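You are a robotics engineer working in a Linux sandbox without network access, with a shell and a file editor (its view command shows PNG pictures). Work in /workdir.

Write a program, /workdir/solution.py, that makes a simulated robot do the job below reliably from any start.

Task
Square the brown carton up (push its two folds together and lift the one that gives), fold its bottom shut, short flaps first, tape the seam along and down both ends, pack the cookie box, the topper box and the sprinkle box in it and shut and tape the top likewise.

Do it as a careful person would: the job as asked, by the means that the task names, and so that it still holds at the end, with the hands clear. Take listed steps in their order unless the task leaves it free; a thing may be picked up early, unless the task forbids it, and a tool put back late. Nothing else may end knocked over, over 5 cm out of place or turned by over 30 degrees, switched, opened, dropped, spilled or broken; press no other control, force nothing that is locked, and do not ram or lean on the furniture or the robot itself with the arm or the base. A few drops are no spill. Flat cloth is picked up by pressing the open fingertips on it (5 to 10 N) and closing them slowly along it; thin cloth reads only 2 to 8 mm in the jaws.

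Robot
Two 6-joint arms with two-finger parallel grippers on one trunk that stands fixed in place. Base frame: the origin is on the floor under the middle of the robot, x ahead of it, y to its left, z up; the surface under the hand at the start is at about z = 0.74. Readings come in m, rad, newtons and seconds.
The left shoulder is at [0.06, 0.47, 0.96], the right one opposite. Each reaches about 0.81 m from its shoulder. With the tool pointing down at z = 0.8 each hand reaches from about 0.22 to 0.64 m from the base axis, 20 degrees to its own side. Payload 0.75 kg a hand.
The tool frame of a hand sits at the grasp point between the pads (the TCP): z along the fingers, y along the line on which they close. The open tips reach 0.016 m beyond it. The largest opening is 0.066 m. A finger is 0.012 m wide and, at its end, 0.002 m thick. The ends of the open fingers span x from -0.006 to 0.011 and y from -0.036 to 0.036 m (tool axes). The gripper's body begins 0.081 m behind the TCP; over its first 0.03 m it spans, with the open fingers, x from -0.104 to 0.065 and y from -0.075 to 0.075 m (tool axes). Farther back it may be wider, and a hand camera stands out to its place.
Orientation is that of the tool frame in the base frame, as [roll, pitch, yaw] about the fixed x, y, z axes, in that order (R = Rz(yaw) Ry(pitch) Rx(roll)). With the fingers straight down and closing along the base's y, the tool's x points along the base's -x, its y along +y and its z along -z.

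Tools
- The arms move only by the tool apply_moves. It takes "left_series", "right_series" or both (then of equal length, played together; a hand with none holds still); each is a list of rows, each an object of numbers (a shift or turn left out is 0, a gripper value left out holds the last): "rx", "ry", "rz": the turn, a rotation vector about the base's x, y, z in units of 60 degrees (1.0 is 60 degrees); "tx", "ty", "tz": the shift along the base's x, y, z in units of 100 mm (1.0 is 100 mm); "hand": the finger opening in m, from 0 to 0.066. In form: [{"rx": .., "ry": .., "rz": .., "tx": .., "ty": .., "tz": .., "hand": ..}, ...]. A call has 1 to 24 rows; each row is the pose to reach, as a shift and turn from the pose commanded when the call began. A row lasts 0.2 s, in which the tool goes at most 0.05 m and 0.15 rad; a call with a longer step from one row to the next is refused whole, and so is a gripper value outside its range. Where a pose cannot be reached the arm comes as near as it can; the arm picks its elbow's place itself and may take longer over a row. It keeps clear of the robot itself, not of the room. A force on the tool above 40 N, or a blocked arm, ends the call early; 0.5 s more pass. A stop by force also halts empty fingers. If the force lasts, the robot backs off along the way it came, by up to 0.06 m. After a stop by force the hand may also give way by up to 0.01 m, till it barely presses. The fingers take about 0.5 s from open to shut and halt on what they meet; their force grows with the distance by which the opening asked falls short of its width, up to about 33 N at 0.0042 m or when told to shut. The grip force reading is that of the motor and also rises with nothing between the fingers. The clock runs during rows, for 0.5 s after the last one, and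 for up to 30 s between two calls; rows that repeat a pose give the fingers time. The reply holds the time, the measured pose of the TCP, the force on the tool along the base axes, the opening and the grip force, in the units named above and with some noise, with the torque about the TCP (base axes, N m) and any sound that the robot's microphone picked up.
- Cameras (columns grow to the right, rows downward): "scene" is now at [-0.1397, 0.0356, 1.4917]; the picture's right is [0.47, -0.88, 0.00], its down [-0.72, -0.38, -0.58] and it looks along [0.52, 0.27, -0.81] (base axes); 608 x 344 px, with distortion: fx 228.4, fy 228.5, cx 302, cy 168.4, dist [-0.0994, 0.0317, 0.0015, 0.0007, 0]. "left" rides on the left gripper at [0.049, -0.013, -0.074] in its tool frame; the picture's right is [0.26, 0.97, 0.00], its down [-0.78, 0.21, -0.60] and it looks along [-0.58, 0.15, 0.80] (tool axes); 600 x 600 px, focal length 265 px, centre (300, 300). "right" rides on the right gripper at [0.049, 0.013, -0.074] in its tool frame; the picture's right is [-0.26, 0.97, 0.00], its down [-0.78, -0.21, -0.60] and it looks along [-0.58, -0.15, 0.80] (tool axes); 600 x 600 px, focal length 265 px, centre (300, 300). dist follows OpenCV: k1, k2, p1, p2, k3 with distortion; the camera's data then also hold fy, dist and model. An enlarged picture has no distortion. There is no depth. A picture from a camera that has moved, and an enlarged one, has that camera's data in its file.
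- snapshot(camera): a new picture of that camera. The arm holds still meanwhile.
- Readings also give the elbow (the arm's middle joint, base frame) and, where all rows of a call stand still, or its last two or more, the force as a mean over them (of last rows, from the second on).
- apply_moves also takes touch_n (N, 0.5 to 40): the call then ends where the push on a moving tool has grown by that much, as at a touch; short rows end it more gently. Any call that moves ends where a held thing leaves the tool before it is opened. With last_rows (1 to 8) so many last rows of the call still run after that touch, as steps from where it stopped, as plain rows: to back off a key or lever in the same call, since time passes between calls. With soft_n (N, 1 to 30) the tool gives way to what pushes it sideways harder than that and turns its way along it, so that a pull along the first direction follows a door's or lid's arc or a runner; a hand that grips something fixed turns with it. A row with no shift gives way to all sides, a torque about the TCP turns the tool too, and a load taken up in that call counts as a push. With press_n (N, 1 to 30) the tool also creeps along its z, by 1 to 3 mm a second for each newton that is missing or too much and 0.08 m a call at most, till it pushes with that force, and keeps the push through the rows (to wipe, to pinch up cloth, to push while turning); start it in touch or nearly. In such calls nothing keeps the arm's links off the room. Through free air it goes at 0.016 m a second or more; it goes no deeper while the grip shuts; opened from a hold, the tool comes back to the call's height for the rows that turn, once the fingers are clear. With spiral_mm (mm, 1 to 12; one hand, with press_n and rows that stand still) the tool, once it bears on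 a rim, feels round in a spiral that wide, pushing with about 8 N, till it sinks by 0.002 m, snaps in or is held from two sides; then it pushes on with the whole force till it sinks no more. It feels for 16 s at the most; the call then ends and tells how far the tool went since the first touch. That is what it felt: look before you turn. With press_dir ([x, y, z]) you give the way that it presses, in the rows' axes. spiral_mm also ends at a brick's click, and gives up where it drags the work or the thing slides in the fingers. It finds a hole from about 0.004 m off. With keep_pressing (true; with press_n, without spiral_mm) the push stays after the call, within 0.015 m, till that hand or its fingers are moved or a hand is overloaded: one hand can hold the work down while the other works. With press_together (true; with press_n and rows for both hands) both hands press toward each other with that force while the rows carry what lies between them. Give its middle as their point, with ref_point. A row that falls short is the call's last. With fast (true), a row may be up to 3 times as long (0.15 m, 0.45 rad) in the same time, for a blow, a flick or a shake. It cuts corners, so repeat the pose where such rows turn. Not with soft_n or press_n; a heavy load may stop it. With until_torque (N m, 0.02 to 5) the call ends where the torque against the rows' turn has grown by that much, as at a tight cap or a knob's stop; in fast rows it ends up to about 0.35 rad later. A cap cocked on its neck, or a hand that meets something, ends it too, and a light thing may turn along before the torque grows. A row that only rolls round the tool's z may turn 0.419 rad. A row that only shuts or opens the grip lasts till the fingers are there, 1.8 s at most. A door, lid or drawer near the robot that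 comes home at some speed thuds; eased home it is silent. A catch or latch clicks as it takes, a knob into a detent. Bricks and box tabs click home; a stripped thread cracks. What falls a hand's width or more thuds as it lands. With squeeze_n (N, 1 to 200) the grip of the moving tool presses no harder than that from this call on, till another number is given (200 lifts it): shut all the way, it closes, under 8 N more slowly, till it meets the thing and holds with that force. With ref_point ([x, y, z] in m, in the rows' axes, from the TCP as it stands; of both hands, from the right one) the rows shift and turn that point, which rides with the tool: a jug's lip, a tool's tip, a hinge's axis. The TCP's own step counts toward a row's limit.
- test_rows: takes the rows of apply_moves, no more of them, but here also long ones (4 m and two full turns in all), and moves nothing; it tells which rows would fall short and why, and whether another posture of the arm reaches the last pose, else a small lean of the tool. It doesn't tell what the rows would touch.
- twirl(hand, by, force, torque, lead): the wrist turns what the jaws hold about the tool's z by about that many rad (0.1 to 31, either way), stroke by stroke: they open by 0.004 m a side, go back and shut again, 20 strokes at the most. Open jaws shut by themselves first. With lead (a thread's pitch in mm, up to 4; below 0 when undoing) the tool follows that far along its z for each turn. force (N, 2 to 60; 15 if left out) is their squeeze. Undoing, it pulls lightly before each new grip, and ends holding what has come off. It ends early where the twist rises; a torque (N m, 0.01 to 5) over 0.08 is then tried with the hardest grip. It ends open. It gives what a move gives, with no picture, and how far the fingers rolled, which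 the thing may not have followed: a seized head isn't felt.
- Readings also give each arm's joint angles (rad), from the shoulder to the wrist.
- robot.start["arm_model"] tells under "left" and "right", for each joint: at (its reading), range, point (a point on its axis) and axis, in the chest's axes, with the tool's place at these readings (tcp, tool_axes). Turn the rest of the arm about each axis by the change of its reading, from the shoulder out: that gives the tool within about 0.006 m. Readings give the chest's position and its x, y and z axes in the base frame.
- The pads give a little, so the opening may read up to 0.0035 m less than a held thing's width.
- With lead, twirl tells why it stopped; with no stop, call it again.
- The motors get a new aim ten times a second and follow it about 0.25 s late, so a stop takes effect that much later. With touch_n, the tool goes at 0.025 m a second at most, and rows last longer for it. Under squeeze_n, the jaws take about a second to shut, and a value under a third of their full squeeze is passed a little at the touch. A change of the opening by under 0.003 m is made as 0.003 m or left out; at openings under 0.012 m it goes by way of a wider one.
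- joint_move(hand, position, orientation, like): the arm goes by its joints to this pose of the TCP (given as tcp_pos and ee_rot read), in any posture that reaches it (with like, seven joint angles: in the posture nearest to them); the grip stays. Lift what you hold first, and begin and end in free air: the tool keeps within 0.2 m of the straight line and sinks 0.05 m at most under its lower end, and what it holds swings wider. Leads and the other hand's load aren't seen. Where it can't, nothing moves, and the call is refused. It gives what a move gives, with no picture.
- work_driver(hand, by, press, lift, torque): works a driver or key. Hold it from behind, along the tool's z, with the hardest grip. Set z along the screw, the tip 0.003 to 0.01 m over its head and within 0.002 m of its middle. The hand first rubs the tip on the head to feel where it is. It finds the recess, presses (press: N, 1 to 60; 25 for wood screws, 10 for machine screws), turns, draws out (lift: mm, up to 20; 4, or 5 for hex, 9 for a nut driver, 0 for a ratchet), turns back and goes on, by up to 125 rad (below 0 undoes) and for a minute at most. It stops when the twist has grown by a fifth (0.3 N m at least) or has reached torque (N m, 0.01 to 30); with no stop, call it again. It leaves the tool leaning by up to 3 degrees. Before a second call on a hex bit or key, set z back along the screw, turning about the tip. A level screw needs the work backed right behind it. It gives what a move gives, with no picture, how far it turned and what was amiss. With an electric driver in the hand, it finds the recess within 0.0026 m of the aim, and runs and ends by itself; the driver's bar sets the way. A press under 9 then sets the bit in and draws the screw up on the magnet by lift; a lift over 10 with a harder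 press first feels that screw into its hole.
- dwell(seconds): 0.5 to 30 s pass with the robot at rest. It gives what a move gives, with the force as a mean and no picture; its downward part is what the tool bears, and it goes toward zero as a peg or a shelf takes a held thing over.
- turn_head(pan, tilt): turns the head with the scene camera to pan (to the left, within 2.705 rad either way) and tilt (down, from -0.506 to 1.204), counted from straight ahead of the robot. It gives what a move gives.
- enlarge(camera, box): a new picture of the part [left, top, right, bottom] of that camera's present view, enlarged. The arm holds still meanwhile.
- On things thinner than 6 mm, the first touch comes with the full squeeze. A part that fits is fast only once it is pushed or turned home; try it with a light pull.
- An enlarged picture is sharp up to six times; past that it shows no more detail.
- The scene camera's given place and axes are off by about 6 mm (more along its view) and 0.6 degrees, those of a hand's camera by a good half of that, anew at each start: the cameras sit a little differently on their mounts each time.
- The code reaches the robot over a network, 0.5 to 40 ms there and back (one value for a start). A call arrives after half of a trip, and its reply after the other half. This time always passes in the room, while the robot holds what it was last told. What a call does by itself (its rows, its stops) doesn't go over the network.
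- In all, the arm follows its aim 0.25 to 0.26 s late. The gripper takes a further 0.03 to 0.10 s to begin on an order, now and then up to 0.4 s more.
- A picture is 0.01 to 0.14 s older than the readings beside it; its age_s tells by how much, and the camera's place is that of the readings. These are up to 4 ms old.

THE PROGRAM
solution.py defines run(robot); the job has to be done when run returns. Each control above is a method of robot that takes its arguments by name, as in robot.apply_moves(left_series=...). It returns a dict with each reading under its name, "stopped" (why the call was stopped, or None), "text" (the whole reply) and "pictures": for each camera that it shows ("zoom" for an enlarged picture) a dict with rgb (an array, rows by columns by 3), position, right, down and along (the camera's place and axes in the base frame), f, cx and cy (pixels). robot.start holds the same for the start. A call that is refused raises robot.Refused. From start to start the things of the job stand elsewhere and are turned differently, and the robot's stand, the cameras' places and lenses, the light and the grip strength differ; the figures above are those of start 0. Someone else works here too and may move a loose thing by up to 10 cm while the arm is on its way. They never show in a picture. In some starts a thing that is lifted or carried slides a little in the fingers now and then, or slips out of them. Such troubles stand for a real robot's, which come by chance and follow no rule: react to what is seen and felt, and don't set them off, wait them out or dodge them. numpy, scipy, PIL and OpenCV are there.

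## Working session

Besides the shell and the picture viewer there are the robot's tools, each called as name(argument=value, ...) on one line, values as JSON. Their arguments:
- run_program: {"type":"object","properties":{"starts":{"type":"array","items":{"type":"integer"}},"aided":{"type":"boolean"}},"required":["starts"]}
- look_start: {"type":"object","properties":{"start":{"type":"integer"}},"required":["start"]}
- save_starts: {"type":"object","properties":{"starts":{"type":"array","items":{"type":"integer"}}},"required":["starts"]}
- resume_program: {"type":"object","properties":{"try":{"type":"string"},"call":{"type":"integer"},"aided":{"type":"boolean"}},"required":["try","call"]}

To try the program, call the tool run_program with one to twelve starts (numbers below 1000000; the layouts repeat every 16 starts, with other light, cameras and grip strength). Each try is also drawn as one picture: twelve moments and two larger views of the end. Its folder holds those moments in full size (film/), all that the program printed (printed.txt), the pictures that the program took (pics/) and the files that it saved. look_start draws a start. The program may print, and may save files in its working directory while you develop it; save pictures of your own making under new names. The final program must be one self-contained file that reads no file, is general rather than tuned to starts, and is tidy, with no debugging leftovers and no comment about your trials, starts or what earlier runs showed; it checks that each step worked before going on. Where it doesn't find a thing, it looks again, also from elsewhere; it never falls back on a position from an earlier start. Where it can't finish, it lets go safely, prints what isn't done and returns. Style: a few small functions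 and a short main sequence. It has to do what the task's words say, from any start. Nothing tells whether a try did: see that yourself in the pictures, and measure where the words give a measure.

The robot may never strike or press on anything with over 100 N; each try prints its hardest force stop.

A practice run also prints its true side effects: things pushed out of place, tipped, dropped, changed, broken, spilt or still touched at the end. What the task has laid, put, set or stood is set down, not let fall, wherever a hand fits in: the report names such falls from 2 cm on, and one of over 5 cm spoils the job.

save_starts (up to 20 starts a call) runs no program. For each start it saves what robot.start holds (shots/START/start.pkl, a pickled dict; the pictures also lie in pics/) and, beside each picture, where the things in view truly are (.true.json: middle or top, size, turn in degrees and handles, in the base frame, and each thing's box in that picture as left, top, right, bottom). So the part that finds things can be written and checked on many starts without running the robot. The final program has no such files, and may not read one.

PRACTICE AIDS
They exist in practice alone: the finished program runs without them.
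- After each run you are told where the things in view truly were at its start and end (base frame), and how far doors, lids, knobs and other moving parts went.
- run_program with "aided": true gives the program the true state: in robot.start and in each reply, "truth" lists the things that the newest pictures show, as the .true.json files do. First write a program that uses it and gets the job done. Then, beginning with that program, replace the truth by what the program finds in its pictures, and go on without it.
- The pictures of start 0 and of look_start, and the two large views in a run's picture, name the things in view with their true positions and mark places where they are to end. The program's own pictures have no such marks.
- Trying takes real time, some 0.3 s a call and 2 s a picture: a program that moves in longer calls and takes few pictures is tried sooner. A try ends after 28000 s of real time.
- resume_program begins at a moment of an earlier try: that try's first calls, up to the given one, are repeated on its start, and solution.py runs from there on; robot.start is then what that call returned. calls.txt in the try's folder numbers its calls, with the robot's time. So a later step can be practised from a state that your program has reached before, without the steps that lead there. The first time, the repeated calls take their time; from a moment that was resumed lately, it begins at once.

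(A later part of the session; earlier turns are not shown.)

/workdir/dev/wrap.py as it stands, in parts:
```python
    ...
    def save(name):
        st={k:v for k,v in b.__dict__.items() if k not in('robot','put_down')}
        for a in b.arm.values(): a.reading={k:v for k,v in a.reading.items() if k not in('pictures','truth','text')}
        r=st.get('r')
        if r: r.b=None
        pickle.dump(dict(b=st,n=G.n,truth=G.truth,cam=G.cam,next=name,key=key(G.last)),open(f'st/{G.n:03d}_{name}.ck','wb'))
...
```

View /workdir/v/c.png

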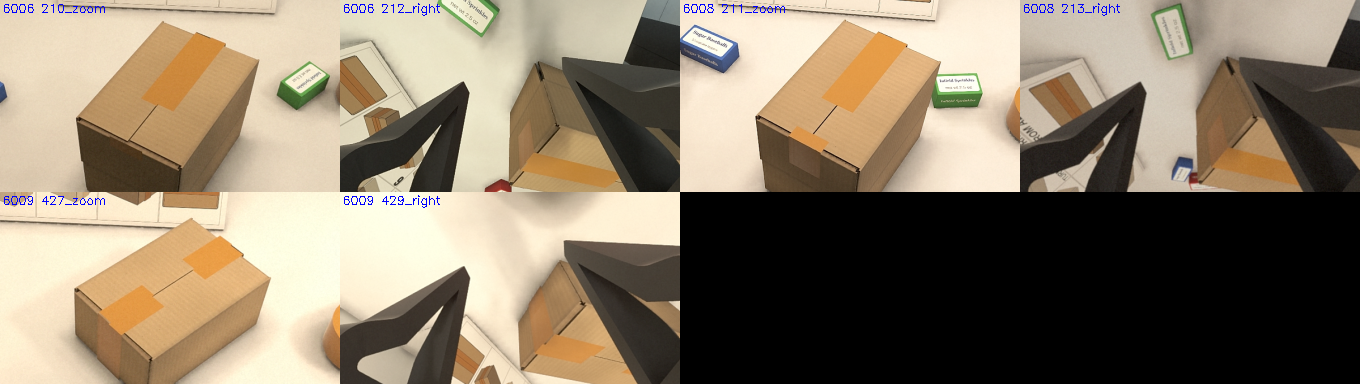

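View /workdir/runs/089_start6008/film.png

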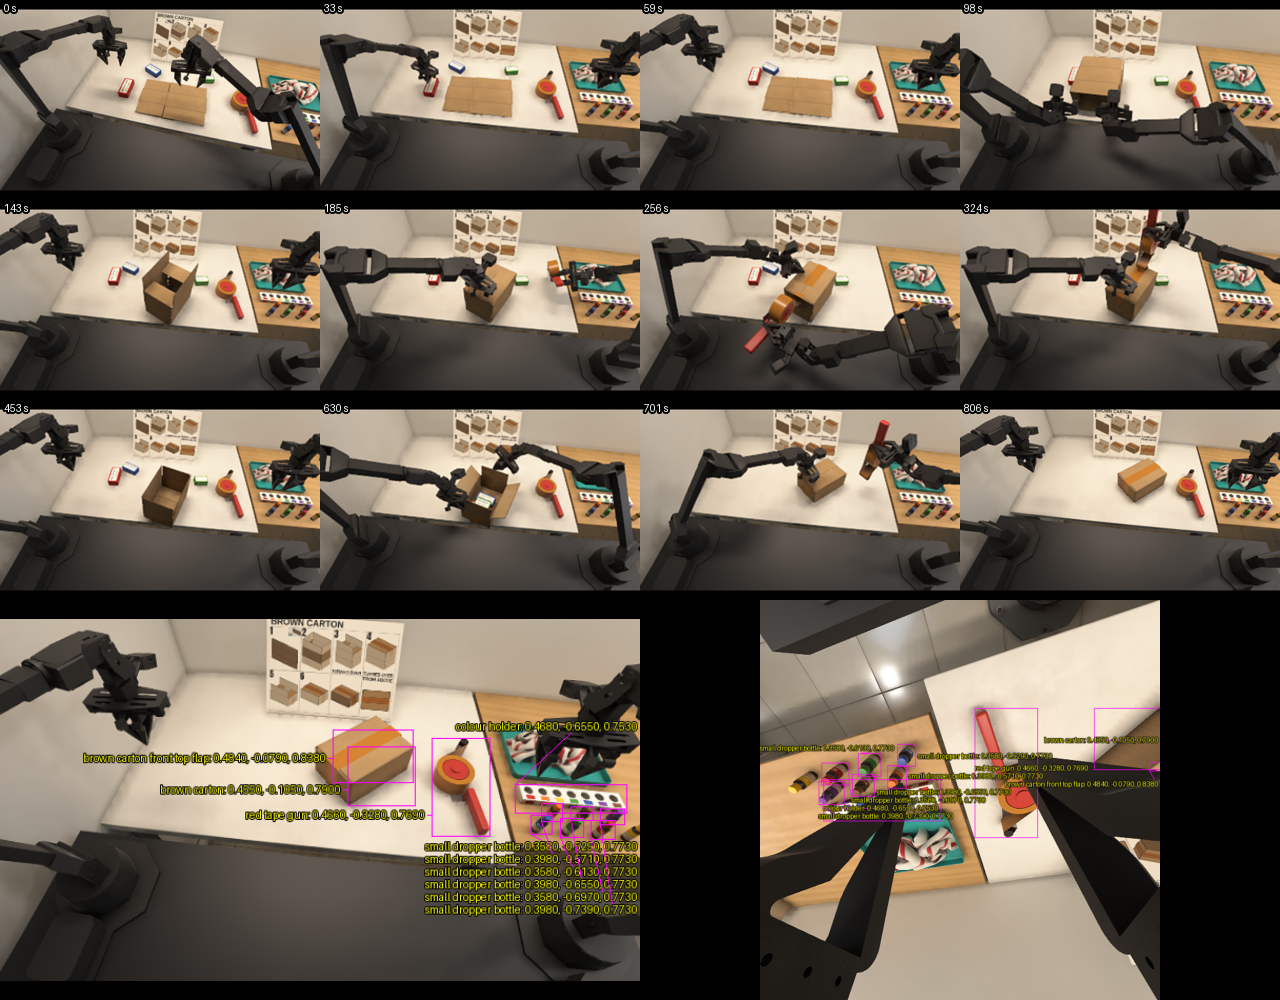

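View /workdir/runs/089_start6004/film.png

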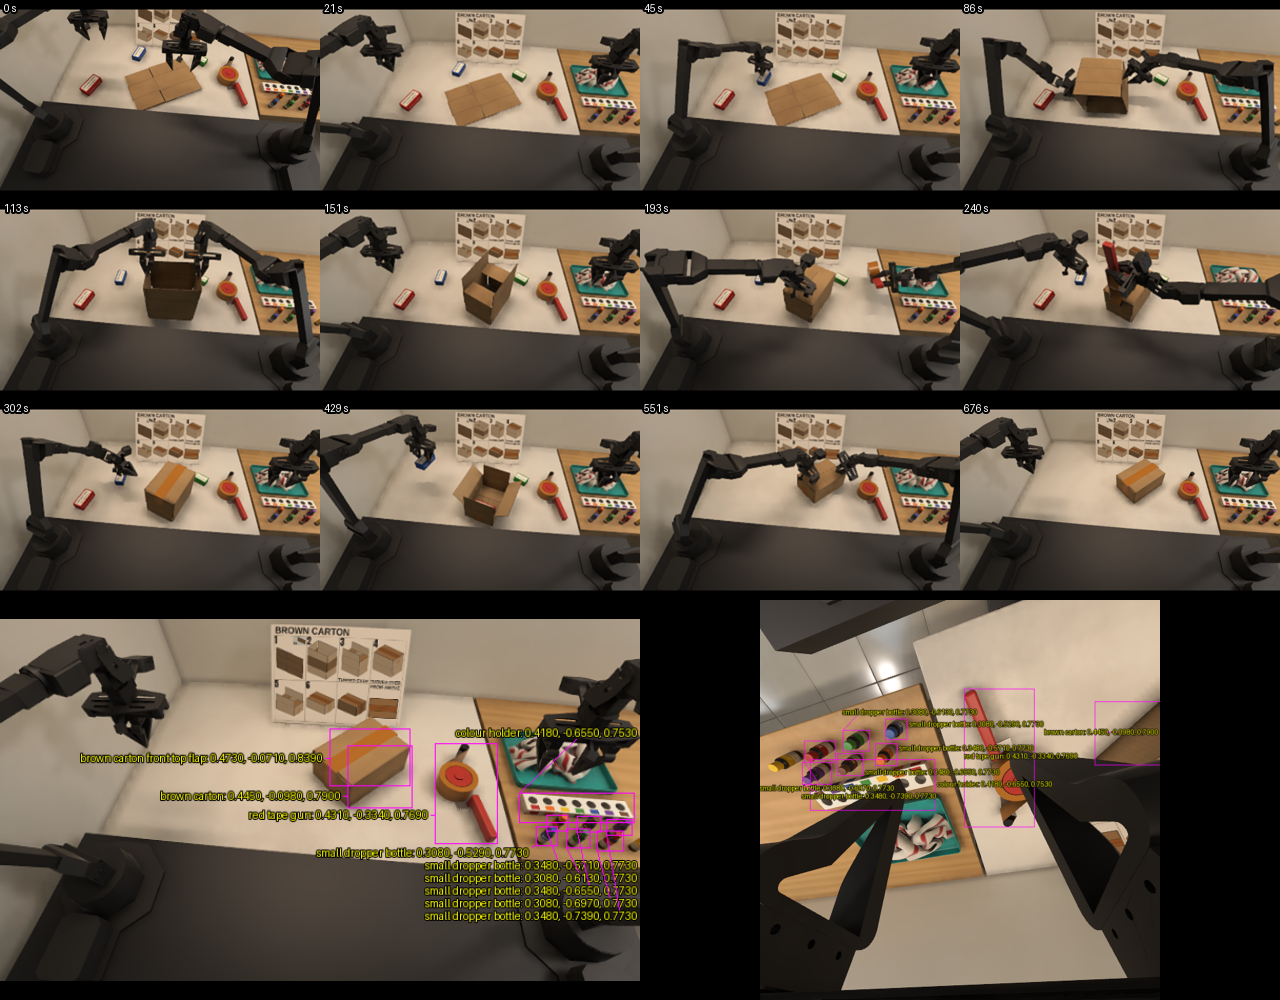

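```bash
cd /workdir; python - <<'E'
from PIL import Image,ImageDraw
fs='210_zoom 215_zoom 218_zoom 223_zoom 233_zoom 340_zoom 342_left 354_zoom 357_left 360_zoom 362_left 375_left'.split()
o=Image.new('RGB',(4*340,3*270))
for i,f in enumerate(fs):
    im=Image.open(f'runs/089_start6008/pics/{f}.png').convert('RGB'); im.thumbnail((340,270)); ImageDraw.Draw(im).text((3,3),f,fill=(0,0,255)); o.paste(im,(340*(i%4),270*(i//4)))
o.save('v/a.png')
E
cmp solution.py final_089.py && echo solution=final_089; grep -n "^import\|^from" solution.py; grep -n -i "start [0-9]\|trial\|debug\|truth\|open(" solution.py | head; sed -n '/^JOB/,$p' solution.py
```

```text
solution=final_089
2:import re
3:from collections import namedtuple
4:from copy import copy
5:from itertools import chain, product
7:import cv2
8:import numpy as np
9:from scipy.optimize import least_squares
10:from scipy.spatial.transform import Rotation
JOB = (
    ('find the things', survey),
    ('square the carton up', open_carton),
    ('stand it bottom up', turn_carton, stand_on_flaps, 'tube', 'open'),
    ('fold the short bottom flaps', tuck_bottom_flaps),
    ('fold the long bottom flaps', shut_bottom),
    ('tape the bottom', seal, 'bottom shut'),
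    ('put the gun down', tidy_gun),
    ('lay the carton on its end', turn_carton, lay_on_end, 'bottom shut', 'on end'),
    ('stand it on its bottom', turn_carton, stand_on_bottom, 'on end', 'upright'),
    ('spread the long top flaps', splay_long_flaps),
    *[(f'pack the {name}', pack, name) for name in BOXES],
    ('fold the top flaps', shut_top),
    ('slide the carton out', slide_shut),
    ('tape the top', seal, 'top shut'),
    ('put the gun back', tidy_gun),
)


def run(robot):
    b = Bench(robot)
    for number, (_, *step) in enumerate(JOB):
        if not attempt(b, *step):
            b.holding = False
            attempt(b, let_go)
            b.undone += [what for what, *_ in JOB[number:]]
            break
    print('Not done: ' + '; '.join(b.undone) if b.undone else 'The carton is packed and taped.')
```

View /workdir/v/a.png

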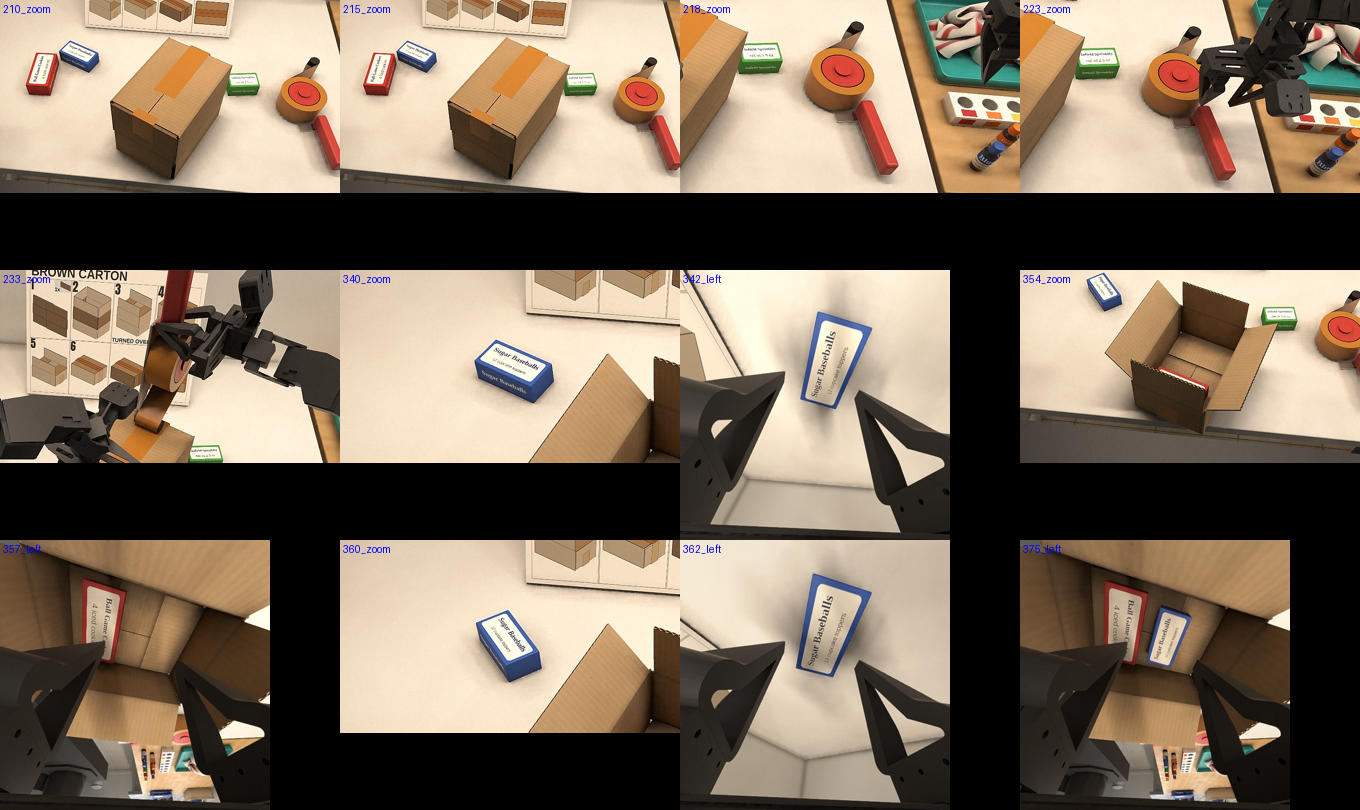

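```bash
cd /workdir; python - <<'E'
from PIL import Image,ImageDraw
fs=[('6008',f) for f in '266_zoom 280_zoom 293_zoom 304_zoom 319_zoom'.split()]+[('6000',f) for f in '211_zoom 224_zoom 235_zoom 251_zoom'.split()]
o=Image.new('RGB',(5*280,2*200))
for i,(s,f) in enumerate(fs):
    im=Image.open(f'runs/089_start{s}/pics/{f}.png').convert('RGB'); im.thumbnail((280,200)); ImageDraw.Draw(im).text((3,3),s+' '+f,fill=(0,0,255)); o.paste(im,(280*(i%5),200*(i//5)))
o.save('v/a.png')
E
```

```text
(no output)
```

View /workdir/v/a.png

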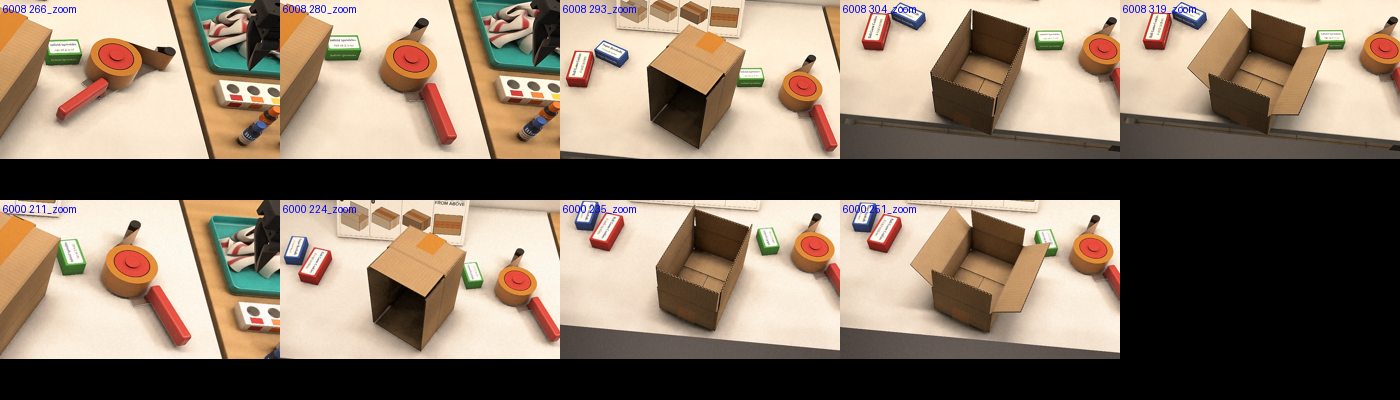

